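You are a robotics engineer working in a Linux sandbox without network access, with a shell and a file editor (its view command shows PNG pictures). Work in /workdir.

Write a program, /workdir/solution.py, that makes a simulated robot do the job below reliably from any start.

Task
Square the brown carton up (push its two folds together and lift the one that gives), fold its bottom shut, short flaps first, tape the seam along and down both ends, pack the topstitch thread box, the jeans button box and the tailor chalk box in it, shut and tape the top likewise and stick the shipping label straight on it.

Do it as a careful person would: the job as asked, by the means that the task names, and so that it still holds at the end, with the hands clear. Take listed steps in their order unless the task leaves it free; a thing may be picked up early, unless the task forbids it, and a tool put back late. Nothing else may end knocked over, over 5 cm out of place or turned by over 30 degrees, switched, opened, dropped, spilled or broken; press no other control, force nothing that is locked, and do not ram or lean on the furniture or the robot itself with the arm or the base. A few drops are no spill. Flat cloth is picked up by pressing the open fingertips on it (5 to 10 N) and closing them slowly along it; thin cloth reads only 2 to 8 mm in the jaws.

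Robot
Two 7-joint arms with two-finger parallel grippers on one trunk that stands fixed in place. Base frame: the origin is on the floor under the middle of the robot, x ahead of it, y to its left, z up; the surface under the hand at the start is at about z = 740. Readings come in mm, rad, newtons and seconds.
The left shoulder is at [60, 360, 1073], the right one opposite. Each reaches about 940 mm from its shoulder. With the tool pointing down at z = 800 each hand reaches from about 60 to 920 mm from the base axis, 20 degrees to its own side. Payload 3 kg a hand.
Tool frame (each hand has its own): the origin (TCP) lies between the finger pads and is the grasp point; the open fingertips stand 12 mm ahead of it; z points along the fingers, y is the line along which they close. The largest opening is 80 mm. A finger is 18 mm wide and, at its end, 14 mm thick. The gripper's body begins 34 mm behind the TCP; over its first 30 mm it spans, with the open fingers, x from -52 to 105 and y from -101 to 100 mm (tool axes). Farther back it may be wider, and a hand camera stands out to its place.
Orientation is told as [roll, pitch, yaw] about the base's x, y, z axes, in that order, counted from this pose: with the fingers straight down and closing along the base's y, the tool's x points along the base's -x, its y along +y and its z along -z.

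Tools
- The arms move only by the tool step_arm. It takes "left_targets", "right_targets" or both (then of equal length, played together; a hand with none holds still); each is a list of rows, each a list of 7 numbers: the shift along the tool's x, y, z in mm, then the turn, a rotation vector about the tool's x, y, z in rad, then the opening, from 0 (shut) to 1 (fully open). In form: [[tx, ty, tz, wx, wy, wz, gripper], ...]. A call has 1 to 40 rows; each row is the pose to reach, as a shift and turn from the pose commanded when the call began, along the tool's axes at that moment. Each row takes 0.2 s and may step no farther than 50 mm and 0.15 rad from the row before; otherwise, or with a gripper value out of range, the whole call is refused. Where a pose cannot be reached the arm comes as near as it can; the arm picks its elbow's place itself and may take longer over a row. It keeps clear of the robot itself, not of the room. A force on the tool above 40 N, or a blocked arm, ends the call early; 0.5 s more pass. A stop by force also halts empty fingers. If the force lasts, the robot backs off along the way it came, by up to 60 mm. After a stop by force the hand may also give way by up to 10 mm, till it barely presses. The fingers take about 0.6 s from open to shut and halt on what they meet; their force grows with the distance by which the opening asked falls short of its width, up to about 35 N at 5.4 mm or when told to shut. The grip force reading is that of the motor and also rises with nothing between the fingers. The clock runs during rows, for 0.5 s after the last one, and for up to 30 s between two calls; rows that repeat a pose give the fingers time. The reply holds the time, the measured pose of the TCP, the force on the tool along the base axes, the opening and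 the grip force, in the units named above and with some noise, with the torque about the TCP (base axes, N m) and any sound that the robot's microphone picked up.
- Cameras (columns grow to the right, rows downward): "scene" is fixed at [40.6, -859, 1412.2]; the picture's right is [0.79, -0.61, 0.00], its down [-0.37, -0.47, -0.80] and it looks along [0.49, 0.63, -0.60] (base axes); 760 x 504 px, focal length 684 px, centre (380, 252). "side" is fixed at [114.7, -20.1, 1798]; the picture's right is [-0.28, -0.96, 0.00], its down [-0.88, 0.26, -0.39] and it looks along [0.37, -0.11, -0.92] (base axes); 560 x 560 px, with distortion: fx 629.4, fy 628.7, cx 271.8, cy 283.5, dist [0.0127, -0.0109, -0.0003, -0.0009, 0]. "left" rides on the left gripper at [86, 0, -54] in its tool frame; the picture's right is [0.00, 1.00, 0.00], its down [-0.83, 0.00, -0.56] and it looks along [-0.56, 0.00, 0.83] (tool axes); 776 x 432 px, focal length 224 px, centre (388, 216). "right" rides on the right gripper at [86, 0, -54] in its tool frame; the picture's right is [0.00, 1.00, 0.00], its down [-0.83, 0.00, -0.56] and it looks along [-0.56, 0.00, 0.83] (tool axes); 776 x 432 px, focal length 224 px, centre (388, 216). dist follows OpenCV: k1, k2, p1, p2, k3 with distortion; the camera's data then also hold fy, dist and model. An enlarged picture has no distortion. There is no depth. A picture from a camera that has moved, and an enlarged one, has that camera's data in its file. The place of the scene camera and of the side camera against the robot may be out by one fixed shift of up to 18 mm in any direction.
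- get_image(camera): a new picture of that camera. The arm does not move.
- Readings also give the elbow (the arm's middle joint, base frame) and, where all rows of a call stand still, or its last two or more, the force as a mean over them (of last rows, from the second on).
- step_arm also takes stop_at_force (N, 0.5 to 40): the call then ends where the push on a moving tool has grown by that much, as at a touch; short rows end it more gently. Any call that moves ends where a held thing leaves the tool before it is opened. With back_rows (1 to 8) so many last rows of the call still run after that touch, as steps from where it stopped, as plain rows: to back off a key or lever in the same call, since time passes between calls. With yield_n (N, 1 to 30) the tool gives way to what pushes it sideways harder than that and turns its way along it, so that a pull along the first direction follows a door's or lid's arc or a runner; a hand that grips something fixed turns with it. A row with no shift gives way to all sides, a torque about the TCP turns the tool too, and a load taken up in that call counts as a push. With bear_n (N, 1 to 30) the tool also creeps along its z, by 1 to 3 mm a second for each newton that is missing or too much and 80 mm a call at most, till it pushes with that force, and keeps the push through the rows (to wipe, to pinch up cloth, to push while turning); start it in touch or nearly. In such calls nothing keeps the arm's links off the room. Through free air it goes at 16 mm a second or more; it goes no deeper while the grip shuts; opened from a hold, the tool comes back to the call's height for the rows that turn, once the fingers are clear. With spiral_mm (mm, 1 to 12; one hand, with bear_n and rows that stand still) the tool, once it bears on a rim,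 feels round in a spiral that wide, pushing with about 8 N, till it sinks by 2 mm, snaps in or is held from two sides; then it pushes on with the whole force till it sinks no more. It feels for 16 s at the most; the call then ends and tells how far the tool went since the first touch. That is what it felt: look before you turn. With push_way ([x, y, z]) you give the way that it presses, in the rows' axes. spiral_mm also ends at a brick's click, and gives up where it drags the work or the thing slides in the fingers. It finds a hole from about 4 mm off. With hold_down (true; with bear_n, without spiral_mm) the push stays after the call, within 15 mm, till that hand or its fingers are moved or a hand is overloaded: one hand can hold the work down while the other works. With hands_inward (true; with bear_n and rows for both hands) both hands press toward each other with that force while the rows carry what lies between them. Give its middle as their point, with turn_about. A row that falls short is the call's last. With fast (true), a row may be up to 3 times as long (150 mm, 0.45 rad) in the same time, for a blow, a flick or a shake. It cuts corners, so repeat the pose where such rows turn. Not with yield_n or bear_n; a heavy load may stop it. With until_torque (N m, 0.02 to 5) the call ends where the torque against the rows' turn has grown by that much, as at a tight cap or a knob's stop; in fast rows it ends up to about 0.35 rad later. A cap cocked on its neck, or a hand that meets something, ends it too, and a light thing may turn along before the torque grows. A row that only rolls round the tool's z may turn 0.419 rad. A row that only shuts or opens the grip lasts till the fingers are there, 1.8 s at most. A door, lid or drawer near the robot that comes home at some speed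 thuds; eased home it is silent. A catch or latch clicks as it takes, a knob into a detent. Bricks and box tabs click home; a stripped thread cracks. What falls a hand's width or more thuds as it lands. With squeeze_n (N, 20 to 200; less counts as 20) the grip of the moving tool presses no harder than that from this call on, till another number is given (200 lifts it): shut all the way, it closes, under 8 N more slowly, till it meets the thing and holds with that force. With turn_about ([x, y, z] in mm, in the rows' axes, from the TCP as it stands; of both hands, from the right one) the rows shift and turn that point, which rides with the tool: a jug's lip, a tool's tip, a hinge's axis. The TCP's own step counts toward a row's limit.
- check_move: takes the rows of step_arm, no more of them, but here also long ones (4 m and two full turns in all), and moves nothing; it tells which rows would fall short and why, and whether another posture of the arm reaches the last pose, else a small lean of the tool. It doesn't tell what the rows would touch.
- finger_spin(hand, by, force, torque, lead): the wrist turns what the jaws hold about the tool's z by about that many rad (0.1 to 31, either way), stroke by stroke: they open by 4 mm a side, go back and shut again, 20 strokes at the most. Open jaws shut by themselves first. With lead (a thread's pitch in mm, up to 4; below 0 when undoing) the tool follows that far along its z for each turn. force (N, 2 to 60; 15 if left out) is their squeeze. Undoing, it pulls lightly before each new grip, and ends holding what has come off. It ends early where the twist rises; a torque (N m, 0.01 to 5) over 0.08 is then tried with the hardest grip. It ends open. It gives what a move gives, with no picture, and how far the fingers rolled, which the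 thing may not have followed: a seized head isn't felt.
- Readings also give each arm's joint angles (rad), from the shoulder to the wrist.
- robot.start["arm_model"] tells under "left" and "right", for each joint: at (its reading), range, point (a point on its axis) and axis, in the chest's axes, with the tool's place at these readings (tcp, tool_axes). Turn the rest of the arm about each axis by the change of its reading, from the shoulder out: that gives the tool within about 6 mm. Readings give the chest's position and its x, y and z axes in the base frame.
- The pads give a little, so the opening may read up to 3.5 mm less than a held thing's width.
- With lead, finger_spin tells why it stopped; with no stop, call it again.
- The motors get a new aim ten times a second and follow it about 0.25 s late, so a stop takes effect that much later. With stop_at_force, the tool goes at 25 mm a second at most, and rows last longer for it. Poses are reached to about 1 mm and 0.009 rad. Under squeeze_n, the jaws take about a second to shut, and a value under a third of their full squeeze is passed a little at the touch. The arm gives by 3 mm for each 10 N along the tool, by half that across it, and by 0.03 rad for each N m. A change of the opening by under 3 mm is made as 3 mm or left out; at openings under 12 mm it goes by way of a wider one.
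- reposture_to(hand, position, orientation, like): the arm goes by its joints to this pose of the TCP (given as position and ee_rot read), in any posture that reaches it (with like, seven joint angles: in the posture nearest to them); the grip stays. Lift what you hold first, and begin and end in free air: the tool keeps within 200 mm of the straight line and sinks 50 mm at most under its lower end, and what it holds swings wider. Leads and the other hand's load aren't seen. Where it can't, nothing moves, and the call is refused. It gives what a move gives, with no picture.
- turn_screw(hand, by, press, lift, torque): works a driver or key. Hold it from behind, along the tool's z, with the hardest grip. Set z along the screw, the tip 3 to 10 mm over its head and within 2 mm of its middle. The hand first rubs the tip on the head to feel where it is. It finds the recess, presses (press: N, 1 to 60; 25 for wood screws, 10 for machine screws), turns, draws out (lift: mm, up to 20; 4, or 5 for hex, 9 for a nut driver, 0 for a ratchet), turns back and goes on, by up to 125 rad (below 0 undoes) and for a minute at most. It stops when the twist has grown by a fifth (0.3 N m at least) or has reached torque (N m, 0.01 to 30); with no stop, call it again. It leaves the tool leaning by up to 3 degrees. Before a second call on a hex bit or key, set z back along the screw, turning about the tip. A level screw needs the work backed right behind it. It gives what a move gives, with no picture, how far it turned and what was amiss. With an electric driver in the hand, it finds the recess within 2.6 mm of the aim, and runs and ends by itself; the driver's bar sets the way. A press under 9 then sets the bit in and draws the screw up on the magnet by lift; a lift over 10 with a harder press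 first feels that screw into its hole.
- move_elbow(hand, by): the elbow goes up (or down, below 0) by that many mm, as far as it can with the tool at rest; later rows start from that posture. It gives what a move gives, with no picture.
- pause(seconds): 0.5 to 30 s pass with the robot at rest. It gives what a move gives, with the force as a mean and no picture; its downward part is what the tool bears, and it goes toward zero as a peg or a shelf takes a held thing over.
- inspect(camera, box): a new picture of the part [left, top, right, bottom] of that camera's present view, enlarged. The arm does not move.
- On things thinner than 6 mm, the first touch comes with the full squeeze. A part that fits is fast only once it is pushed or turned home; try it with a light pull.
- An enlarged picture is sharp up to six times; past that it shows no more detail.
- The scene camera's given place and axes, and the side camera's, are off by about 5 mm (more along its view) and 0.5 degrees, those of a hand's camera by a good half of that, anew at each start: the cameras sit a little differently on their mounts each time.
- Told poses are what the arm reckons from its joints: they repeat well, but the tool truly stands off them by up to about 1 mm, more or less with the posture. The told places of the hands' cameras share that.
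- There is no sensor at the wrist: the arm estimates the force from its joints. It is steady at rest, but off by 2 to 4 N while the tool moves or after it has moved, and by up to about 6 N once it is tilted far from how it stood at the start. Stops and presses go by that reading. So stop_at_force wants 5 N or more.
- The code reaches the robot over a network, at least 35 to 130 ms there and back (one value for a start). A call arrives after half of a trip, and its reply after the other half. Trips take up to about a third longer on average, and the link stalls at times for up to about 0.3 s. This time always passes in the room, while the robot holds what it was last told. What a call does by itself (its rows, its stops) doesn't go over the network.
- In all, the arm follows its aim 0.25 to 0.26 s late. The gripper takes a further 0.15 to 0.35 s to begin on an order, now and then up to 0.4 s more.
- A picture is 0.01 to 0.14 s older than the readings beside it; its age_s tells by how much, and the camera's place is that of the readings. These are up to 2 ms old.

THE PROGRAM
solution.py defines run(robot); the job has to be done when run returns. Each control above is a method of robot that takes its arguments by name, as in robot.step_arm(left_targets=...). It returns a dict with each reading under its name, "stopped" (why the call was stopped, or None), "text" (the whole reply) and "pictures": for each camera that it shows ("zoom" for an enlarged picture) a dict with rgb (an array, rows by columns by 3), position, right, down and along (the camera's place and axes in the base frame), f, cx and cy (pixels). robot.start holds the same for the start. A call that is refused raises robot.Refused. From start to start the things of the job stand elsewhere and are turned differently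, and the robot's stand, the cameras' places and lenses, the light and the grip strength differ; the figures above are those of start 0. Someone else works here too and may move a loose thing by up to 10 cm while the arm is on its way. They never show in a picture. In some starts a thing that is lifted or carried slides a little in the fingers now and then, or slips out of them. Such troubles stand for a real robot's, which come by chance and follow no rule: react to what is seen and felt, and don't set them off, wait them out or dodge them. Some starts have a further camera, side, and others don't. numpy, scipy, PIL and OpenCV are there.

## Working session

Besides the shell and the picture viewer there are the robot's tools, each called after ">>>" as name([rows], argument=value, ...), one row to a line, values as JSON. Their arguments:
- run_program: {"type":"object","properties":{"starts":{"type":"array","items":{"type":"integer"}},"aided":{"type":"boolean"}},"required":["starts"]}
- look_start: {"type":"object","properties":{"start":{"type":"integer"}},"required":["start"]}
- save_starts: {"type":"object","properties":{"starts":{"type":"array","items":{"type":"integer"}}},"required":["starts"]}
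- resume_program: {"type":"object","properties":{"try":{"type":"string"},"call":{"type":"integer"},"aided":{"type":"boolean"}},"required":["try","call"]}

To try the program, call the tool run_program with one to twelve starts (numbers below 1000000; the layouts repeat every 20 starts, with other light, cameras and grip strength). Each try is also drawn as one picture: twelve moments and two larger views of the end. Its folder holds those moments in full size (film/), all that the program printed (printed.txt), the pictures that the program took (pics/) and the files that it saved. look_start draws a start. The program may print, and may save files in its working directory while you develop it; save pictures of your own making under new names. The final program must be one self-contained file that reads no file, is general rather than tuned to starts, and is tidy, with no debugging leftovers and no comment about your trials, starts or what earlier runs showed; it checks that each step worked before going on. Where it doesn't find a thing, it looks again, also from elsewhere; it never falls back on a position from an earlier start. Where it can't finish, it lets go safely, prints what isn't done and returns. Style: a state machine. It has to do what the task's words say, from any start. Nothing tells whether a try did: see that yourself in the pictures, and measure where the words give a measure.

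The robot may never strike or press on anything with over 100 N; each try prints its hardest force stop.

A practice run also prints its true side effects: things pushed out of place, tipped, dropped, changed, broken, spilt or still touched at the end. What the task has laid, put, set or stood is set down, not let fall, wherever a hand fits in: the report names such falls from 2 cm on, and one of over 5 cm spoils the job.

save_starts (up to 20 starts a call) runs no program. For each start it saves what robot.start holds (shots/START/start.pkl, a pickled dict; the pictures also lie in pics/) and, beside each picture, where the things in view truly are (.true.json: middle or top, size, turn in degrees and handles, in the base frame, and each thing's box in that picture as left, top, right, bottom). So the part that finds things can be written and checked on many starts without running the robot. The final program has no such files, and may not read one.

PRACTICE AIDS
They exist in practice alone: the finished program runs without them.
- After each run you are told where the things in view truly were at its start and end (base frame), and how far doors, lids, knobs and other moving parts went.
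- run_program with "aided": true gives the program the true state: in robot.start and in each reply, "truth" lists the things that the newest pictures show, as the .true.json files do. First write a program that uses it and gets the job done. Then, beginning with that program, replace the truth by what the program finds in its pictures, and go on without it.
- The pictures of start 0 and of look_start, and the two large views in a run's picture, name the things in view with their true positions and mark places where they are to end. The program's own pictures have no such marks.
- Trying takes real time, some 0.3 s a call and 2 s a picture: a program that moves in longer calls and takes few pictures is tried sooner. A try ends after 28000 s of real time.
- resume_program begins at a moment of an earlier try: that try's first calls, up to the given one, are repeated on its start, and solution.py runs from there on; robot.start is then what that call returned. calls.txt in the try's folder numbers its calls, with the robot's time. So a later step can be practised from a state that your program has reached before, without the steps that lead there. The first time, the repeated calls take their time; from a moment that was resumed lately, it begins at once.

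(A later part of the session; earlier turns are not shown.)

```bash
cd /workdir; cat src/b_vision.py
```

```text
# ---------------------------------------------------------------- pictures

class View:
    """A picture of a hand camera. `mount` corrects the camera's told place: shift, then turn, in its own axes."""

    def __init__(self, picture, mount, opening=80):
        self.picture, self.gap = picture, opening / 220 - 0.04
        self.centre = vec(picture["cx"], picture["cy"]) - 0.5
        self.rgb = cv2.GaussianBlur(picture["rgb"].astype(np.float32) + 8, (0, 0), 0.7)
        self.set_mount(mount)

    def set_mount(self, mount):
        told = np.column_stack([self.picture[k] for k in ("right", "down", "along")])
        self.eye = self.picture["position"] + told @ mount[:3]
        self.axes = told @ Rotation.from_rotvec(np.radians(mount[3:])).as_matrix()

    def project(self, points):
        c = (points - self.eye) @ self.axes
        return c[..., :2] / np.maximum(c[..., 2:], 1) * self.picture["f"] + self.centre

    def scale(self, points):
        """Pixels for each mm."""
        return self.picture["f"] / np.maximum((points - self.eye) @ self.axes[:, 2], 1)

    def shows(self, points):
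        """Which points lie in the picture and clear of the camera's own fingers."""
        pixels = self.project(points)
        right, below = np.moveaxis((pixels - self.centre) / self.picture["f"], -1, 0)
        clear = (below < 0.26) | ((abs(right) < self.gap) & (below < 0.8))
        return (pixels > 3).all(-1) & (pixels < np.subtract(self.rgb.shape[1::-1], 4)).all(-1) & clear

    def sample(self, pixels):
        """Colours at an array of pixels."""
        flat = pixels.reshape(len(pixels), -1, 2).astype(np.float32)
        values = cv2.remap(self.rgb, flat[..., 0], flat[..., 1], cv2.INTER_LINEAR, borderMode=cv2.BORDER_REPLICATE)
        return values.reshape(*pixels.shape[:-1], 3)


class Plan:
    """A view redrawn as seen from straight above, true to scale at one height. Rows run along x."""

    def __init__(self, view, xs, ys, h, step):
        self.xs, self.ys, self.step = np.arange(*xs, step), np.arange(*ys, step), step
        points = grid(self.xs, self.ys, [TABLE_Z + h]).reshape(len(self.xs), len(self.ys), 3)
        self.log, self.valid = np.log(view.sample(view.project(points))), view.shows(points)
        self.chroma = -np.diff(self.log, axis=-1)

    def like(self, colour, spread):
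        return np.exp(-0.5 * (norm(self.chroma - colour) / spread) ** 2)

    def white(self):
        return self.like((0.01, 0.03), 0.14)

    def above_surroundings(self, values, radius, amount):
        """From 0 to 1: whether the values lie below or above those around them."""
        values = values.astype(np.float32)
        return 0.5 + 0.5 * np.tanh((values - cv2.GaussianBlur(values, (0, 0), radius / self.step)) / amount)

    def match(self, layers, yaws):
        """The place at which a pattern fits best, and its score.

        A layer is a map from 0 to 1 and the points of the pattern at which it should be high; the worst layer counts.
        """
        layers = [(np.where(self.valid, values, 0.3).astype(np.float32), points) for values, points in layers]
        half = int(max(norm(points).max() for _, points in layers) / self.step) + 2
        best = (0.0, Place(0, 0, 0))
        for yaw in yaws:
            scores = []
            for values, points in layers:
                cells = np.rint(points @ rot(Z, yaw)[:2, :2].T / self.step).astype(int) + half
                kernel = np.zeros((2 * half + 1,) * 2, np.float32)
                np.add.at(kernel, tuple(cells.T), 1 / len(cells))
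                scores.append(cv2.filter2D(values, -1, kernel, borderType=cv2.BORDER_CONSTANT))
            score = 0.8 * np.min(scores, 0) + 0.2 * np.mean(scores, 0)
            i, j = np.unravel_index(score.argmax(), score.shape)
            if score[i, j] > best[0]:
                best = (float(score[i, j]), Place(self.xs[i], self.ys[j], yaw))
        return best


def patch(x0, x1, y0, y1):
    return grid(span(x0, x1, 2.5), span(y0, y1, 2.5))


def outline(length, width):
    x, y = length / 2, width / 2
    return np.vstack([patch(-x, x, -y, -y), patch(-x, x, y, y), patch(-x, -x, -y, y), patch(x, x, -y, y)])


def circle(x, y, radius, count=24):
    angles = np.arange(count) * 360 / count
    return np.column_stack([x + radius * cos(angles), y + radius * sin(angles)])


# ---------------------------------------------------------------- fitting wire models

Shape = namedtuple("Shape", "edges faces")      # edges: pairs of points; faces: parallelograms that hide what is behind
Fit = namedtuple("Fit", "place extras score matches")


def loop(corners):
    corners = np.asarray(corners, float)
    return list(np.stack([corners, np.roll(corners, -1, 0)], 1))


def rectangle(x0, x1, y0, y1, h):
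    return np.array([(x0, y0, h), (x1, y0, h), (x1, y1, h), (x0, y1, h)], float)


def ring(x, y, radius, h):
    return loop([(*point, h) for point in circle(x, y, radius)])


def unhidden(points, eye, faces):
    """Which points can be seen from the eye past the faces."""
    free = np.ones(len(points), bool)
    rays = points - eye
    for corner, a, _, b in faces:
        sides = np.array([a - corner, b - corner])
        normal = np.cross(*sides)
        part = (corner - eye) @ normal / (rays @ normal + 1e-9)
        inside = (eye + part[:, None] * rays - corner) @ np.linalg.pinv(sides)
        free &= ~((part > 0) & ((1 - part) * norm(rays) > 4) & (inside > 0.005).all(1) & (inside < 0.995).all(1))
    return free


class Wire:
    """Points along the edges of a model that one view can see. Its values are x, y, yaw and the model's extras."""

    def __init__(self, view, model, values):
        self.view, self.model = view, model
        shape, place = model(*values[3:]), Place(*values[:3])
        eye = place.local(view.eye)
        counts = [max(1, int(norm(b - a) / min(5, norm(eye) / 70))) for a, b in shape.edges]
        self.edge = np.repeat(np.arange(len(counts)), counts)
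        self.part = np.concatenate([(np.arange(n) + 0.5) / n for n in counts])[:, None]
        points = self.local(values)[0]
        seen = view.shows(place.world(points)) & unhidden(points, eye, shape.faces)
        self.edge, self.part, self.share = self.edge[seen], self.part[seen], seen.mean()

    def local(self, values):
        a, b = np.array(self.model(*values[3:]).edges)[self.edge].transpose(1, 0, 2)
        return a + self.part * (b - a), unit(b - a)

    def pixels(self, values):
        return self.view.project(Place(*values[:3]).world(self.local(values)[0]))

    def probe(self, values, offsets):
        """Looks across the edges. Gives pixels, normals, pixels per mm and the strength of an edge at each offset."""
        points, ways = self.local(values)
        place = Place(*values[:3])
        pixels = self.view.project(place.world(points))
        along = unit(self.view.project(place.world(points + ways)) - pixels + 1e-9)
        normals = along[:, ::-1] * (1, -1)
        scale = self.view.scale(place.world(points))
        shift = offsets[None, :, None] * (scale[:, None] * normals)[:, None]
        before, after = (sum(self.view.sample(pixels[:, None] + shift + (k * along + s * normals)[:, None])
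                             for k in (-2, 0, 2)) for s in (-1, 1))
        steep = norm(after - before) + norm(np.diff(after - before, axis=-1))
        peaks = steep >= cv2.dilate(steep, np.ones((1, 2 * int(4 / scale.mean()) + 3), np.uint8))
        peaks[:, [0, -1]] = False
        ratio = np.log(after / before)
        size = norm(ratio) + 2 * norm(np.diff(ratio, axis=-1))
        return pixels, normals, scale, peaks * size ** 2 / (size ** 2 + 0.12 ** 2)


def fit(views, model, guess, spread, blurs=(4, 2.5, 1.5, 1, 0.7)):
    """Draws a wire model onto the edges in some views. `spread` tells how far each value may be from the guess."""
    guess, spread = np.array(guess, float), np.array(spread, float)
    values = guess.copy()
    for blur in blurs:
        wires = [wire for wire in (Wire(view, model, values) for view in views) if len(wire.edge) > 10]
        if not wires:
            return Fit(Place(*guess[:3]), guess[3:], 0.0, None)
        offsets = span(-3 * blur, 3 * blur, 0.25)
        pixels, normals, scale, strength = map(np.concatenate, zip(*(wire.probe(values, offsets) for wire in wires)))
        moved = [np.concatenate([wire.pixels(values + 0.1 * e) for wire in wires]) for e in np.eye(len(values))]
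        slopes = (((np.array(moved) - pixels) * normals).sum(-1) * 10 / scale).T
        change = np.zeros(len(values))
        for _ in range(6):
            pull = strength * np.exp(-0.5 * ((offsets - (slopes @ change)[:, None]) / blur) ** 2)
            total = pull.sum(1)
            aims, weights = pull @ offsets / (total + 1e-9), total / (total + 0.3)
            weighted = slopes.T * weights / (4 * blur ** 2)
            change = np.linalg.solve(weighted @ slopes + np.diag(spread ** -2),
                                     weighted @ aims + (guess - values) / spread ** 2)
        values += change
    score = np.mean((strength * (abs(offsets - (slopes @ change)[:, None]) < 1.6)).max(1)) * min(1, len(pixels) / 30)
    matches = (wires[0], pixels + (aims * scale)[:, None] * normals, normals * (weights / scale)[:, None])
    return Fit(Place(*values[:3]), values[3:], float(score), matches)


class EdgeMaps:
    """For some views: how well an edge in each of twelve directions is borne out near each pixel."""

    def __init__(self, views):
        self.views, self.maps = views, []
        for view in views:
            log = np.log(view.rgb)
            channels = np.dstack([log, 1.5 * np.diff(log, axis=-1)])
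            maps = []
            for angle in range(0, 180, 15):
                along, across = (grid(*[np.arange(-5, 6)] * 2)[:, ::-1] @ rot(Z, angle)[:2, :2]).T
                kernel = (across * np.exp(-0.5 * (along / 2.2) ** 2 - 0.5 * (across / 0.9) ** 2)).reshape(11, 11)
                maps.append(norm(cv2.filter2D(channels, -1, 2 * kernel / abs(kernel).sum())))
            size = np.array(maps)
            strength = size ** 2 / (size ** 2 + 0.12 ** 2) * (size / (size.max(0) + 1e-6)) ** 4
            self.maps.append(np.array([cv2.GaussianBlur(cv2.dilate(each, np.ones((3, 3))), (0, 0), 1.2)
                                       for each in strength]) - 0.3)

    def evidence(self, model, values, shifts=np.zeros((1, 3))):
        """How much speaks for a model with these values, at each of some shifts."""
        place, total = Place(*values[:3]), 0
        for view, maps in zip(self.views, self.maps):
            points, ways = (each[::2] for each in Wire(view, model, values).local(values))
            right, below = (view.project(place.world(points + ways)) - view.project(place.world(points))).T
            direction = np.rint(np.degrees(np.arctan2(below, right)) / 15).astype(int) % 12
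            u, v = np.rint(view.project(place.world(points) + shifts[:, None])).astype(int).T
            total += maps[direction[:, None], v.clip(0, maps.shape[1] - 1), u.clip(0, maps.shape[2] - 1)].sum(0)
        return total

    def locate(self, model, guess, extras, reach, turn):
        """The evidence for the best place about the guess, and the values there."""
        shifts = grid(span(-reach, reach, 5), span(-reach, reach, 5), [0])
        options = []
        for yaw in guess.yaw + span(-turn, turn, 3):
            evidence = self.evidence(model, vec(guess.x, guess.y, yaw, *extras), shifts)
            options.append((evidence.max(), (*(shifts[evidence.argmax(), :2] + guess[:2]), yaw, *extras)))
        return max(options)

    def settle(self, model, values, spread, ranges):
        """Fits the model, after trying each of its last values over the whole of its range."""
        values = np.array(values)
        for _ in range(2):
            for index, trials in enumerate(ranges, len(values) - len(ranges)):
                options = np.repeat([values], len(trials) + 1, 0)
                options[1:, index] = trials
                values = max(options, key=lambda each: self.evidence(model, each)[0] - 0.03 * abs(each - values).sum())
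            found = fit(self.views, model, values, spread, (4, 2.5, 1.5, 1.2))
            values = vec(*found.place, *found.extras)
        return self.evidence(model, values)[0], found

    def seek(self, model, guess, shapes, spread, ranges):
        """The best fit of a hinged model, near the guess or else farther off. `shapes` are likely sets of its extras."""
        for reach, turn in ((25, 9), (130, 39)):
            starts = sorted((self.locate(model, guess, extras, reach, turn) for extras in shapes), reverse=True)
            _, found = max((self.settle(model, values, spread, ranges) for _, values in starts[:2]), key=lambda s: s[0])
            if found.score > 0.62:
                break
        return found if found.score > 0.5 else None


def pads_model(rise):
    """The outline of the pads of the open fingers, in the tool's frame."""
    half = np.array([(9.1, 42, 10.3), (9.1, 49.2, 10.3), (9.1, 49.2, -3.8), (-9.7, 48.9, -3.8), (-9.7, 42, -3.8)])
    return Shape([edge for s in (-1, 1) for edge in loop(half * (1, s, 1) + rise * Z)[:-1]], [])


def find_pads(picture, p, R):
    """The camera's own open fingers. The picture is told in the frame of the tool, which is at p with the axes R."""
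    axes = {key: picture[key] @ R for key in ("right", "down", "along")}
    view = View({**picture, **axes, "position": (picture["position"] - p) @ R + TABLE_Z * Z}, np.zeros(6), 1000)
    return best_of(fit([view], pads_model, (x, 0, 0, z), (4, 4, 0.5, 4), (3, 2, 1.2, 0.7, 0.4))
                   for x, z in product((-2, 2), (-4, 0, 4)))


def calibrate(sightings, pads):
    """The cameras' mounts with which the pads are where they belong and each thing is at one place; and these places.

    A sighting is the hand, the thing's name and its fit.
    """
    places = {name: found.place for _, name, found in sightings}
    names = list(places)

    def misses(found, mount, values):
        wire, pixels, normals = found.matches
        wire.view.set_mount(mount)
        return ((wire.pixels(values) - pixels) * normals).sum(1)

    def errors(values):
        mounts = dict(zip(HANDS, values[:12].reshape(2, 6)))
        parts = [values[:12] / np.tile((1, 1, 1, 0.12, 0.12, 0.12), 2)]
        parts += [misses(found, mounts[hand], np.zeros(4)) for hand, found in pads.items() if found.score > 0.85]
        for hand, name, found in sightings:
            x, y, yaw = values[12:].reshape(-1, 3)[names.index(name)]
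            parts.append(0.5 * misses(found, mounts[hand], (x, y, wrap(yaw, 180, found.place.yaw))))
        return np.concatenate(parts)

    start = np.concatenate([np.zeros(12)] + [places[name] for name in names])
    values = least_squares(errors, start, loss="soft_l1", max_nfev=25).x
    return dict(zip(HANDS, values[:12].reshape(2, 6))), dict(zip(names, map(Place._make, values[12:].reshape(-1, 3))))


# ---------------------------------------------------------------- the things of the job

Lying = namedtuple("Lying", "place angle score")
Carton = namedtuple("Carton", "place skew short long score")    # flap angles, inward: at -x and +x, at -y and +y


def good_model(name, h):
    length, width, height = GOODS[name].size
    top = rectangle(-length / 2, length / 2, -width / 2, width / 2, h + height)
    paper = rectangle(5.7 - length / 2, length / 2 - 5.7, 5.7 - width / 2, width / 2 - 5.7, h + height)
    return lambda: Shape(loop(top) + loop(paper), [])


def label_model():
    """The label on its feeder; x points from the free edge of the label over the feeder."""
    x, y = np.divide(LABEL_SIZE, 2)
    return Shape(loop(rectangle(-x - 1, x - 1, -y, y, FEEDER_HEIGHT)), [])


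def gun_model():
    """The tape gun on its side; x points from the handle to the roller."""
    top, bottom = rectangle(-150.5, -23.5, -26.5, -6, 43), rectangle(-150.5, -23.5, -26.5, -6, 13)
    rings = ring(36.8, 9.3, 37.7, 53.3) + ring(36.8, 9.3, 54, 52.5) + ring(139.5, -49, 12, 55)
    sides = [np.array([a, b, b - 30 * Z, a - 30 * Z]) for a, b in loop(top)]
    return Shape(rings + loop(top) + loop(bottom)[::2], [top] + sides)


def overturned_gun_model():
    """The tape gun with its side plate up. It rests on the hub of the roll and the end of the handle."""
    plate = np.array([(-38, 30, 55), (-38, -25, 55), (66, -25, 55), (146, 46, 55), (138, 55, 55), (96, 44, 55)], float)
    edges = loop(plate) + loop(rectangle(-150.5, -44, 8, 28, 42)) + ring(35, -9, 52, 52)[14:23] + ring(35, -9, 35, 52)[14:23]
    return Shape(list(np.array(edges) @ (np.eye(3) + 0.065 * np.outer(X, Z))), [])


def flat_model():
    """The flat carton about the middle of its lower long wall; x points across the folds, to the long upper panel."""
    edges = []
    for s in (-1, 1):
        edges += [((-107, s * 123, 7), (36, s * 123, 12)), ((42, s * 127, 12), (257, s * 127, 12))]
        edges += [((x, s * 52, h), (x, s * 123, h)) for x, h in ((-107, 7), (36, 12), (42, 12), (257, 12))]
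    edges += [((x, -46, h), (x, 46, h)) for x, h in ((-110, 7), (260, 12))]
    return Shape(list(np.array(edges, float)), [])


def tube_model(angle):
    """The lying carton with its short walls at this angle, in the frame of the flat one."""
    rise = WIDTH * vec(cos(angle), 0, sin(angle))
    folds = np.array([-LENGTH / 2 * X, LENGTH / 2 * X, LENGTH / 2 * X + rise, rise - LENGTH / 2 * X]) + 2 * Z
    edges, faces = [], []
    for (a, b), hinge in zip(loop(folds), (LONG_HINGE, SHORT_HINGE) * 2):
        end, inset = (hinge + FLAP) * Y, 4 * unit(b - a)
        faces.append(np.array([a - end, b - end, b + end, a + end]))
        edges += [(a - 123 * Y, a + 123 * Y)] + [(a + inset + s * end, b - inset + s * end) for s in (-1, 1)]
    return Shape(edges, faces)


def carton_model(stance):
    """The standing carton. Its extras are the skew of its short walls and the angles of the upper flaps."""
    def model(skew, *angles):
        shear = np.eye(3) + np.outer(X, Y) * sin(skew)
        edges, faces = [], []
        for out, angle in zip((-X, X, -Y, Y), angles):
            depth, breadth, hinge = (LENGTH, WIDTH, SHORT_HINGE) if out[0] else (WIDTH, LENGTH, LONG_HINGE)
            side, middle, top = shear @ np.cross(Z, out), shear @ out * depth / 2, Z * (stance.middle + hinge)
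            a, b = (middle + 1.5 * out + side * s * (breadth / 2 + 1.5) for s in (-1, 1))
            c, d = (middle + top + side * s * (breadth / 2 - 4) for s in (-1, 1))
            flap = FLAP * (Z * cos(angle) - out * sin(angle))
            faces += [np.array([a, b, b + top, a + top]), np.array([c, d, d + flap, c + flap])]
            edges += [(a + 2 * Z, b + 2 * Z), (a + 2 * Z, a + Z * (stance.middle + SHORT_HINGE)), *loop(faces[-1])]
        return Shape(edges, faces)
    return model


def sealed_model(stance):
    """The carton with its upper end taped. Its extra is the skew of its short walls."""
    def model(skew):
        top = rectangle(-LENGTH / 2 - 1.5, LENGTH / 2 + 1.5, -WIDTH / 2 - 1.5, WIDTH / 2 + 1.5, stance.top)
        top[:, 0] += top[:, 1] * sin(skew)
        foot = top * (1, 1, 0) + 2 * Z
        tape = rectangle(-LENGTH / 2, LENGTH / 2, -TAPE_WIDTH / 2, TAPE_WIDTH / 2, stance.top)
        walls = [np.array([*upper, *lower[::-1]]) for upper, lower in zip(loop(top), loop(foot))]
        return Shape(loop(top) + loop(foot) + list(zip(top, foot)) + loop(tape)[::2], [top] + walls)
    return model


def find_lying(views, guess):
    """The place of the lying carton and the angle of its short walls, or None."""
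    flat = best_of(find_flat(view, *around(guess.moved(75), 330)) for view in views)
    flat = flat and fit(views, flat_model, flat.place, (5, 5, 3))
    if flat and flat.score > 0.62:
        return Lying(flat.place.facing(-90, 360), 2, flat.score)
    tube = EdgeMaps(views).seek(tube_model, guess, [[a] for a in span(5, 110, 7)], (8, 8, 4, 5), [span(2, 130, 2)])
    return tube and Lying(tube.place.facing(-90, 360), max(2, tube.extras[0]), tube.score)


def find_carton(views, guess, stance):
    shapes = [(0, short, short, long, long) for short, long in ((0, 0), (0, -40), (95, 0), (95, -40), (95, 52))]
    found = EdgeMaps(views).seek(carton_model(stance), guess, shapes, (8, 8, 4, 3, 6, 6, 6, 6),
                                 [span(-30, 110, 5)] * 2 + [span(-70, 90, 5)] * 2)
    if found is None:
        return None
    place = found.place.facing(-36)
    order = 1 if abs(place.yaw - found.place.yaw) < 90 else -1
    return Carton(place, found.extras[0], found.extras[1:3][::order], found.extras[3:][::order], found.score)


def find_sealed(views, guess, stance):
    """The carton, if tape holds its upper end shut."""
    found = EdgeMaps(views).seek(sealed_model(stance), guess, [[0]], (8, 8, 4, 3), [])
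    if found and max(tape_share(view, found.place, seam_points(stance)) for view in views) > 0.25:
        return Carton(found.place.facing(guess.yaw), found.extras[0], (90, 90), (90, 90), found.score)
    return None


def seam_points(stance):
    return grid(span(-100, 100, 8), (-12, 12), [stance.top])


def tail_points(stance, end):
    return grid([end * (LENGTH / 2 + 1.5)], (-8, 8), stance.top - span(12, 40, 4))


def tape_share(view, place, points):
    """The share of these points on the carton that is more orange than the card to the sides of the tape."""
    def orange(where):
        return -np.diff(np.log(view.sample(view.project(place.world(where))))) @ (1, 0.25)

    card = [np.median(orange(points * (1, 0, 1) + across * Y)) for across in (-45, 45)]
    return np.mean(orange(points) > max(card) + 0.085)


def refine(view, model, score, place, least):
    if score < least:
        return None
    found = fit([view], model, place, (10, 10, 6))
    return found if found.score > 0.4 else None


def best_of(fits):
    return max(filter(None, fits), key=lambda found: found.score, default=None)


def find_good(view, name, xs, ys, h=0):
    """A box that stands on something at the height h, which is also given as the fit's extras."""
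    (length, width, height), tint = GOODS[name]
    plan = Plan(view, xs, ys, h + height, 2)
    shade = np.clip((plan.chroma @ unit(tint) - max(0, PALE @ unit(tint))) / norm(tint), 0, 1)
    hue = np.exp(-0.5 * (norm(unit(plan.chroma - PALE) - unit(tint)) / 0.36) ** 2)
    layers = [(plan.white(), outline(length - 19, width - 19)), (shade * hue, outline(length - 5, width - 5))]
    found = refine(view, good_model(name, h), *plan.match(layers, range(0, 180, 5)), 0.45)
    return found and found._replace(extras=h)


def find_label(view, xs, ys):
    plan = Plan(view, xs, ys, FEEDER_HEIGHT, 2.5)
    length, width = LABEL_SIZE
    bright = plan.above_surroundings(plan.log[..., 1], 30, 0.3)
    rim = np.vstack([patch(-20, 75, -52, -45), patch(-20, 75, 45, 52), patch(64, 75, -45, 45)])
    layers = [(plan.white() * bright, outline(length - 9, width - 9)), (1 - bright, rim),
              (plan.like((-0.05, -0.1), 0.2), rim)]
    return refine(view, label_model, *plan.match(layers, range(-90, 91, 5)), 0.45)


def find_stuck_label(view, place):
    """The label on the top of the carton that stands at this place."""
    plan = Plan(view, *around(place, 170), UPRIGHT.top, 2)
    length, width = LABEL_SIZE
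    layers = [(plan.white(), outline(length - 8, width - 8)), (1 - plan.white(), outline(length + 10, width + 10))]
    top = Shape(loop(rectangle(-length / 2, length / 2, -width / 2, width / 2, UPRIGHT.top + 1)), [])
    return refine(view, lambda: top, *plan.match(layers, place.yaw + span(-45, 45, 3)), 0.45)


def find_gun(view, xs, ys):
    """The tape gun. The fit's extras tell whether it lies overturned."""
    plan = Plan(view, xs, ys, 50, 3)
    red = np.clip((plan.chroma @ (1, -0.6) - 0.35) / 0.3, 0, 1)
    orange = np.clip((plan.chroma @ (0.5, 1) - 0.55) / 0.3, 0, 1) * (1 - red)
    upright = [(red, circle(36, 9.5, 28)), (orange, circle(36, 9.5, 46)), (red, patch(-135, -35, -19, -12))]
    overturned = [(red, circle(35, -9, 28)[16:21]), (orange, circle(35, -9, 44)[15:22]), (red, patch(-135, -55, 14, 22)),
                  (1 - red - orange, patch(-25, 60, -15, 22))]
    for layers, model, hub in ((upright, gun_model, vec(36, 9.5)), (overturned, overturned_gun_model, vec(35, -9))):
        score, place = plan.match(layers, range(0, 360, 4))
        found = best_of(refine(view, model, score, place.moved(*hub, turn).moved(*-hub), 0.45) for turn in (-10, -5, 0, 5, 10))
        if found:
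            return found._replace(extras=layers is overturned)
    return None


def find_flat(view, xs, ys):
    plan = Plan(view, xs, ys, 10, 3)
    card = plan.above_surroundings(plan.chroma.sum(-1) + 0.25 * plan.log[..., 1], 9, 0.03)
    layers = [(card, outline(354, 240)), (1 - card, outline(380, 264))]
    score, place = plan.match(layers, range(0, 180, 2))
    return best_of(refine(view, flat_model, score, place.moved(turn=turn).moved(-75), 0.55) for turn in (0, 180))


def find_leaflet(view, xs, ys):
    """The middle of the foot of the instruction card that stands at the back of the table, or None."""
    plan = Plan(view, xs, ys, 5, 4)
    white = plan.white() * plan.above_surroundings(plan.log[..., 1], 40, 0.2)
    ends = np.vstack([patch(2, 8, -245, -225), patch(2, 8, 225, 245)])
    layers = [(white, patch(4, 9, -205, 205)), (1 - white, patch(-14, -6, -205, 205)), (1 - white, ends)]
    score, place = plan.match(layers, range(-24, 25, 2))
    return place if score > 0.5 else None


def straight_edges(view, xs, ys, axis):
    """Steps along this axis, and how strong an edge runs right across a part of the table's plane at each."""
    plan = Plan(view, xs, ys, 0, 3)
    steps = plan.valid * norm(np.gradient(cv2.GaussianBlur(plan.log, (0, 0), 1), axis=axis))
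    return (plan.xs, plan.ys)[axis], np.percentile(steps, 35, axis=1 - axis)


def find_table(view):
    """The near right corner of the table, or None. The near edge counts for less, since the floor has lines of its own."""
    ys, side = straight_edges(view, (460, 660), (-1050, -560), 1)
    right = ys[side.argmax()] + 8.0
    strip = (right + 15, right + 250)
    xs, near = straight_edges(view, (180, 520), strip, 0)
    _, far = straight_edges(view, (180 + TABLE_DEPTH, 520 + TABLE_DEPTH), strip, 0)
    both = np.minimum(near, 0.1) + far
    return Place(float(xs[both.argmax()]), right, 0) if min(side.max(), both.max()) > 0.11 else None
```

```bash
cd /workdir; cat src/d_paths.py
```

```text
# ---------------------------------------------------------------- paths, each in the frame of its thing
# The flat or lying carton: x across the folds, from the middle of the lower long wall; y toward the top flaps.
# The standing carton: x along the seam, from its middle.

ACROSS, ALONG = -90, 18                 # the seam's yaw for the short flaps; for the long flaps and the tape
CREASE_TIME = 4                         # seconds for which a crease is held bent, so that it sets
ROLLER, HANDLE_END = vec(139, -49, 29), vec(-151, -15.5, 29)    # in the frame of the tape gun
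# The hand leans so that the end of the handle lies under the camera, which keeps the gun from sagging in the jaws.
GUN_GRIP = Pose(vec(-38, -15.5, 29), down(0) @ rot(Y, -17))
GUN_NOSE, GUN_SWING = 152, 281          # the nose's x; from there to the grip for turning the gun over


def flat_press(across):
    """Both hands on the flat carton, to each side of its middle on a line at this yaw."""
    return {hand: Pose(vec(75, 0, 24) + 95 * SIDE[hand] * (rot(Z, across) @ X),
                       down(across + 90 + 90 * SIDE[hand]) @ rot(Y, -10), 40) for hand in HANDS}


def fold_stop(angle):
    """The left fingers as a stop at the left fold. The hand leans out of the way as the wall rises."""
    lean = np.interp(angle, (35, 70), (0, 30))
    R = rot(Y, -lean)
    return Pose(vec(-112, 0, 5 + 0.3 * lean) + R @ vec(-9, 0, 9), R @ down(0), 64)


def fold_arc(angle):
    """Where the right fold is, when the short walls stand at this angle."""
    return vec(110 + 150 * cos(angle), 0, 150 * sin(angle))


def fold_pusher(angle):
    """The right fingers at the right fold. They meet a flat carton high up, where a push has a lever to open it."""
    return Pose(fold_arc(angle) + vec(9, 0, np.interp(angle, (6, 25), (14, 9))), down(180), 64)


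def lift_fold(touch, start, angles):
    """From a touch on the right fold at the start angle, squeezes the folds together and carries that fold up."""
    squeezes = np.interp(angles, (2, 2.8, 5.5, 7, 12, 25, 45), (0, 2, 17, 17, 14, 8, 4))
    return [{"left": fold_stop(angle),
             "right": Pose(touch + fold_pusher(angle).p - fold_pusher(start).p - squeeze * X)}
            for angle, squeeze in zip(angles, squeezes)]


def bend_over(corner, start, angles):
    """The right fingers on the upper corner, which is here at the start angle."""
    return only("right", *(Pose(corner + fold_arc(angle) - fold_arc(start)) for angle in angles))


def tube_pinch(angle, slant):
    """The left fingers about the upper long flap at the bottom end of the lying carton."""
    return Pose(vec(WIDTH * cos(angle) - 30, -119, WIDTH * sin(angle) + 1), frame(rot(Z, -slant) @ Y, Z), 40)


def on_flap(hinge, out, angle, reach, tips, inner=False):
    """The TCP's place at which the fingertips, given from the TCP, lie on a flap that is folded inward by the angle."""
    along = Z * cos(angle) - out * sin(angle)
    normal = (Z * sin(angle) + out * cos(angle)) * (-1 if inner else 1)
    return hinge + along * (reach - np.mean(tips @ along)) + normal * (2 - min(tips @ normal))


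def short_flap_way(stance, angle, up=0, back=0):
    """Both hands, each with its inner finger on a short flap."""
    way = {}
    for hand in HANDS:
        out = -SIDE[hand] * X
        R = rot(Y, -SIDE[hand] * np.interp(angle, (110, 160), (30, 8))) @ down(90)
        tips = np.array([R @ vec(0, -SIDE[hand] * y, 12) for y in (40, 54)])
        reach = np.interp(angle, (0, 90, 135), (55, 48, 36))
        p = on_flap(out * 112 + Z * (stance.middle + SHORT_HINGE), out, angle, reach, tips)
        way[hand] = Pose(p + up * Z + back * out, R, 80)
    return way


def long_flap_way(stance, angle, up=0, back=0, inner=False):
    """Both hands, each with both fingers on the outer or the inner face of a long flap."""
    way = {}
    for hand in HANDS:
        out = SIDE[hand] * Y
        R = rot(X, -SIDE[hand] * (25 if inner else 32)) @ down(-90 * SIDE[hand])
        tips = np.array([R @ vec(x, 0, 12) for x in (-9, 9)])
        reach = 58 if inner else np.interp(angle, (0, 90), (55, 48))
        p = on_flap(out * WIDTH / 2 + Z * (stance.middle + LONG_HINGE), out, angle, reach, tips, inner)
        way[hand] = Pose(p + up * Z + back * out, R, 80)
    return way


def corner_way(stance, up=0, back=0):
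    """Both hands with their open fingers astride opposite corners of the shut end."""
    return {hand: Pose(SIDE[hand] * (vec(LENGTH / 2, WIDTH / 2, 0) + (back - 25) * unit(X + Y)) + (stance.top - 10 + up) * Z,
                       down(135 + 90 * SIDE[hand]) @ rot(Y, -10), 80) for hand in HANDS}


def gun_raised(side, angle):
    """The right fingers on the end of the gun's handle, which is raised about the nose. `side` is 1 if overturned."""
    return Pose(vec(GUN_NOSE - GUN_SWING * cos(angle), 17 * side, GUN_SWING * sin(angle)),
                rot(Y, (5 - angle) / 2) @ down(90 - 90 * side))


def gun_frame(stance, x, h, lean, y=0):
    """The gun with its roller at x and at h over the top. The handle leans toward the near end by `lean`."""
    R = rot(Y, -lean) @ np.column_stack([-Z, X, -Y])
    return Pose(vec(x, y, stance.top + h) - R @ ROLLER, R)


def gun_way(stance, stop):
    p, R, _ = gun_frame(stance, *stop)
    return {"right": Pose(p + R @ GUN_GRIP.p, R @ GUN_GRIP.R)}


# The roller's x, its height over the top and the gun's lean, from the far wall to the cut at the near wall.
TAPE_APPROACH = ((-30, 50, 0, -190), (115, 50, 10, -60), (134, 25, 10), (134, -46, 10))
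TAPE_FAR_END = ((120, -46, 10), (116, -6, 10))
TAPE_FAR_CORNER = ((123, 6, 10), (123, 17, 10), (116, 19, 8), (107, 17, 5), (104, 11.5, 3), (60, 11.5, -10))
TAPE_TOP = ((0, 11.5, 0), (-40, 11.5, 10), (-90, 11.5, 20), (-110, 10.5, 20))
TAPE_NEAR_CORNER = ((-125, 12, 35), (-134, 6, 48), (-134, -12, 48))
TAPE_NEAR_END = ((-123, -12, 48), (-122, -44, 48))
TAPE_CUT = ((-124, -42, 36), (-165, -45, 30))
TAPE_RETREAT = ((-170, -15, 24, -30), (-145, 15, 12, -170))
TAPE_POSTURE = (-0.1, 0.5, -0.5, 1.7, 0.9, 2.2, 0.6)    # the elbow out, which turns the shoulder away from the handle


def flap_press(stance, h):
    """The left fingers on both long flaps, near the end that is taped last."""
    return Pose(vec(-70, 0, stance.top + 12 + h), down(0), 64 if h > 0 else 48)


def edge_hold(stance, h, out=0):
    """The left fingers on the left edge of the top, clear of the gun."""
    R = rot(X, -35) @ down(-90)
    return Pose(vec(10, 66 + out, stance.top + 5 + h) - 12 * R[:, 2], R, 56)


def clamp_way(middle, yaw, roll, half):
    """Both hands with their fingertips `half` to each side of a point, rolled with the carton about its cross axis."""
    way = {}
    for hand in HANDS:
        out = SIDE[hand] * (rot(Z, yaw) @ Y)
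        R = rot(out, SIDE[hand] * roll) @ frame(-out, np.cross(out, Z)) @ rot(Y, 12 * cos(roll))
        way[hand] = Pose(middle + out * (half + 9 * abs(R[:, 0] @ out)) - 12 * R[:, 2], R, 80)
    return way


CLAMP = 73.25
CLAMP_POSTURES = {"left": (1.0, 0.5, -0.1, 2.1, 2.66, 0.8, -2.85), "right": (-0.2, 0.46, 0, 2.2, 0.8, 1.3, -2.7)}
Quarter = namedtuple("Quarter", "start end yaws roll")
QUARTERS = (Quarter(vec(-50, 0, 149), vec(19, -29, 163), (0, -15), 0),
            Quarter(vec(-61, -7.5, 163), vec(36, -41, 113), (-15, -23), 90))


def quarter_turn(quarter):
    """Lifts the clamped carton a little and rolls it forward onto its next side."""
    ways = []
    for part in np.linspace(0, 1, 7):
        middle = quarter.start + part * (quarter.end - quarter.start)
        middle[2] = 14 + quarter.start[2] * cos(90 * part) + quarter.end[2] * sin(90 * part)
        ways.append(clamp_way(middle, np.interp(part, (0, 1), quarter.yaws), quarter.roll + 90 * part, CLAMP))
    return ways


def good_grip(name, offset=0, turn=0):
    """The left fingers about the top of a box, across its width, with the camera tipped up."""
    _, width, height = GOODS[name].size
    return Pose(vec(offset, 0, height + 1), down(turn) @ rot(Y, 15), width + 12)


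def label_hold(pitch):
    """Tool axes with the fingers pointing forward and down, one over the other."""
    return frame(vec(cos(pitch), 0, -sin(pitch)), Z) @ rot(Y, 15)


LABEL_POSTURE = (0.03, 0.54, 0.72, 2.31, -1.76, 1.1, 0.69)
LABEL_MIDDLE = vec(25, 34, UPRIGHT.top)
LABEL_LAYING = [Pose(LABEL_MIDDLE + (x, 0, h), label_hold(46)) for x, h in ((-1, 140), (-1, 93), (-19, 72), (-34, 48), (-39, 30))]
LABEL_RETREAT = [Pose(LABEL_MIDDLE + (x, 0, h), label_hold(46)) for x, h in ((-54, 34), (-74, 45))]


# ---------------------------------------------------------------- room on the table

Block = namedtuple("Block", "place length width height slope", defaults=(0,))


def blocks_of(name, place):
    """The room that a thing takes."""
    if name in GOODS:
        return [Block(place, *GOODS[name].size)]
    if name == "label":
        return [Block(place.moved(22), 120, 120, FEEDER_HEIGHT + 2), Block(place, *LABEL_SIZE, FEEDER_HEIGHT + 2)]
    if name == "gun":
        return [Block(place.moved(-86, -15), 130, 24, 46), Block(place.moved(30, 10), 116, 108, 60),
                Block(place.moved(110, -32, -35), 100, 36, 57)]
    return [Block(place.moved(150), 300, 430, 270, 60)] if name == "leaflet" else []


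def carton_block(place, flaps, stance):
    length, width = (size + 8 + 2 * FLAP * max(0, -sin(min(angles))) for size, angles in zip((LENGTH, WIDTH), flaps))
    return Block(place, length, width, stance.top + FLAP * cos(np.clip(np.min(flaps), 0, 90)))


def clearance(points, blocks):
    """About how far the nearest of the points is from the blocks."""
    least = 100.0
    for block in blocks:
        x, y, h = block.place.local(points).T
        gaps = np.maximum(np.maximum(abs(x) - block.length / 2, abs(y) - block.width / 2), h - block.height)
        if block.slope:
            gaps = np.maximum(gaps, h * cos(block.slope) - (x + block.length / 2) * sin(block.slope))
        least = min(least, gaps.min())
    return least


def hand_points(pose):
    """Points on the fingers, body, camera and wrist of a hand."""
    half = (80 if pose.opening is None else pose.opening) / 2
    fingers = grid((-9, 9), (half, half + 14), (12, -5)), grid((-9, 9), [half + 26], [-25])
    parts = [*fingers, *(finger * (1, -1, 1) for finger in fingers), grid((-18, 18), span(-101, 101, 26), (-34, -110)),
             grid([-52], (-17, 17), (-47, -83)), grid((50, 78, 96, 113), (-18, 18), (-44, -88))]
    for x, y, radius, z in ((0, 0, 46, -115), (0, 0, 48, -180), (0, 0, 50, -245), (-44, 44, 26, -132)):
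        parts.append(np.insert(circle(x, y, radius, 8), 2, z, 1))
    return np.vstack(parts) @ pose.R.T + pose.p


def swept(ways):
    return np.vstack([hand_points(pose) for way in ways for pose in way.values()])


def footprint(x0, x1, y0, y1):
    return grid(span(x0, x1, 25), span(y0, y1, 25), [0])


FLAT_FOOTPRINT = footprint(-112, 262, -128, 128)
CARTON_FOOTPRINT = footprint(-115, 115, -80, 80)
GUN_ROOM = np.vstack([footprint(-155, 155, -65, 65), hand_points(GUN_GRIP)])


def passing_height(points, blocks):
    """How far points on the table have to be lifted to pass over the blocks."""
    return next((h for h in (45, 100, 150, 200) if clearance(points + h * Z, blocks) > 5), 250)


def squaring_room():
    ways = [{"left": fold_stop(a), "right": fold_pusher(a)} for a in (2, 12, 55, 84)]
    ways += only("left", shifted(fold_stop(2), -14 * X), shifted(fold_stop(84), vec(-25, 0, 30)))
    leaning_wall = np.vstack([grid([-110 - h], span(-128, 128, 32), [h]) for h in (35, 55, 75, 106)])
    return np.vstack([swept(ways + only("right", shifted(fold_pusher(2), 9 * X))), FLAT_FOOTPRINT, leaning_wall])


def taping_room(stance):
    stops = (*TAPE_APPROACH, TAPE_NEAR_CORNER[1], TAPE_CUT[-1])
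    outline_of_gun = np.vstack([np.insert(circle(34, 10.5, 56, 12), 2, 29, 1), HANDLE_END])
    points = [swept([gun_way(stance, stop) for stop in stops])]
    points += [outline_of_gun @ R.T + p for p, R, _ in (gun_frame(stance, *stop) for stop in stops)]
    points += [np.insert(circle(0, 0, radius, 36), 2, 0, 1) for radius in (100, 140)]
    if stance == BOTTOM_UP:
        ways = [clamp_way(q.start, q.yaws[0], q.roll, 100) for q in QUARTERS] + quarter_turn(QUARTERS[0])[1:4]
        ways += [clamp_way(q.end, q.yaws[1], q.roll + 90, 100) for q in QUARTERS]
        points += [swept(ways), footprint(-130, 100, -130, 40)]
    return np.vstack(points)


def wrist_room(pose):
    """How far a wrist is from the axis of the right shoulder."""
    return norm((pose.p - 210 * pose.R[:, 2])[:2] - (60, -360))


def reach_left(hand, pose):
    """By how much an arm could stretch farther than it does at this pose."""
    way = (pose.p - 210 * pose.R[:, 2] - (60, 360 * SIDE[hand], 1073)) @ pose.R
    return 719 - np.hypot(norm(way[:2]) - 88, way[2])


def suits_arms(place, stance):
    """Whether the arms reach a carton here, the left wrist can turn it over or label it, and the gun passes the shoulder."""
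    ways = placed([gun_way(stance, stop) for stop in TAPE_APPROACH] + only("left", flap_press(stance, 110)), place)
    gun = gun_frame(stance, *TAPE_NEAR_CORNER[1])
    if stance == BOTTOM_UP:
        clamp = placed([clamp_way(QUARTERS[0].start, 0, 0, CLAMP)], place)[0]["left"]
        wrist_is_free = heading("left", clamp.p - 210 * clamp.R[:, 2]) > place.yaw - 72
    else:
        wrist_is_free = wrist_room(at(place, LABEL_RETREAT[-1])) > 212
    return (min(reach_left(hand, pose) for way in ways for hand, pose in way.items()) > 18 and wrist_is_free
            and wrist_room(placed([gun_way(stance, TAPE_NEAR_CORNER[1])], place)[0]["right"]) > 275
            and norm(place.world(gun.p + gun.R @ HANDLE_END)[:2] - (90, -325)) > 98)


def roomiest(places, points, blocks, cost):
    """The place with enough room about the points, or the most, at the least cost; and the room there."""
    rooms = [min(clearance(place.world(points), blocks), 22) for place in places]
    best = int(np.argmax([room - cost(place) for room, place in zip(rooms, places)]))
    return places[best], rooms[best]
```

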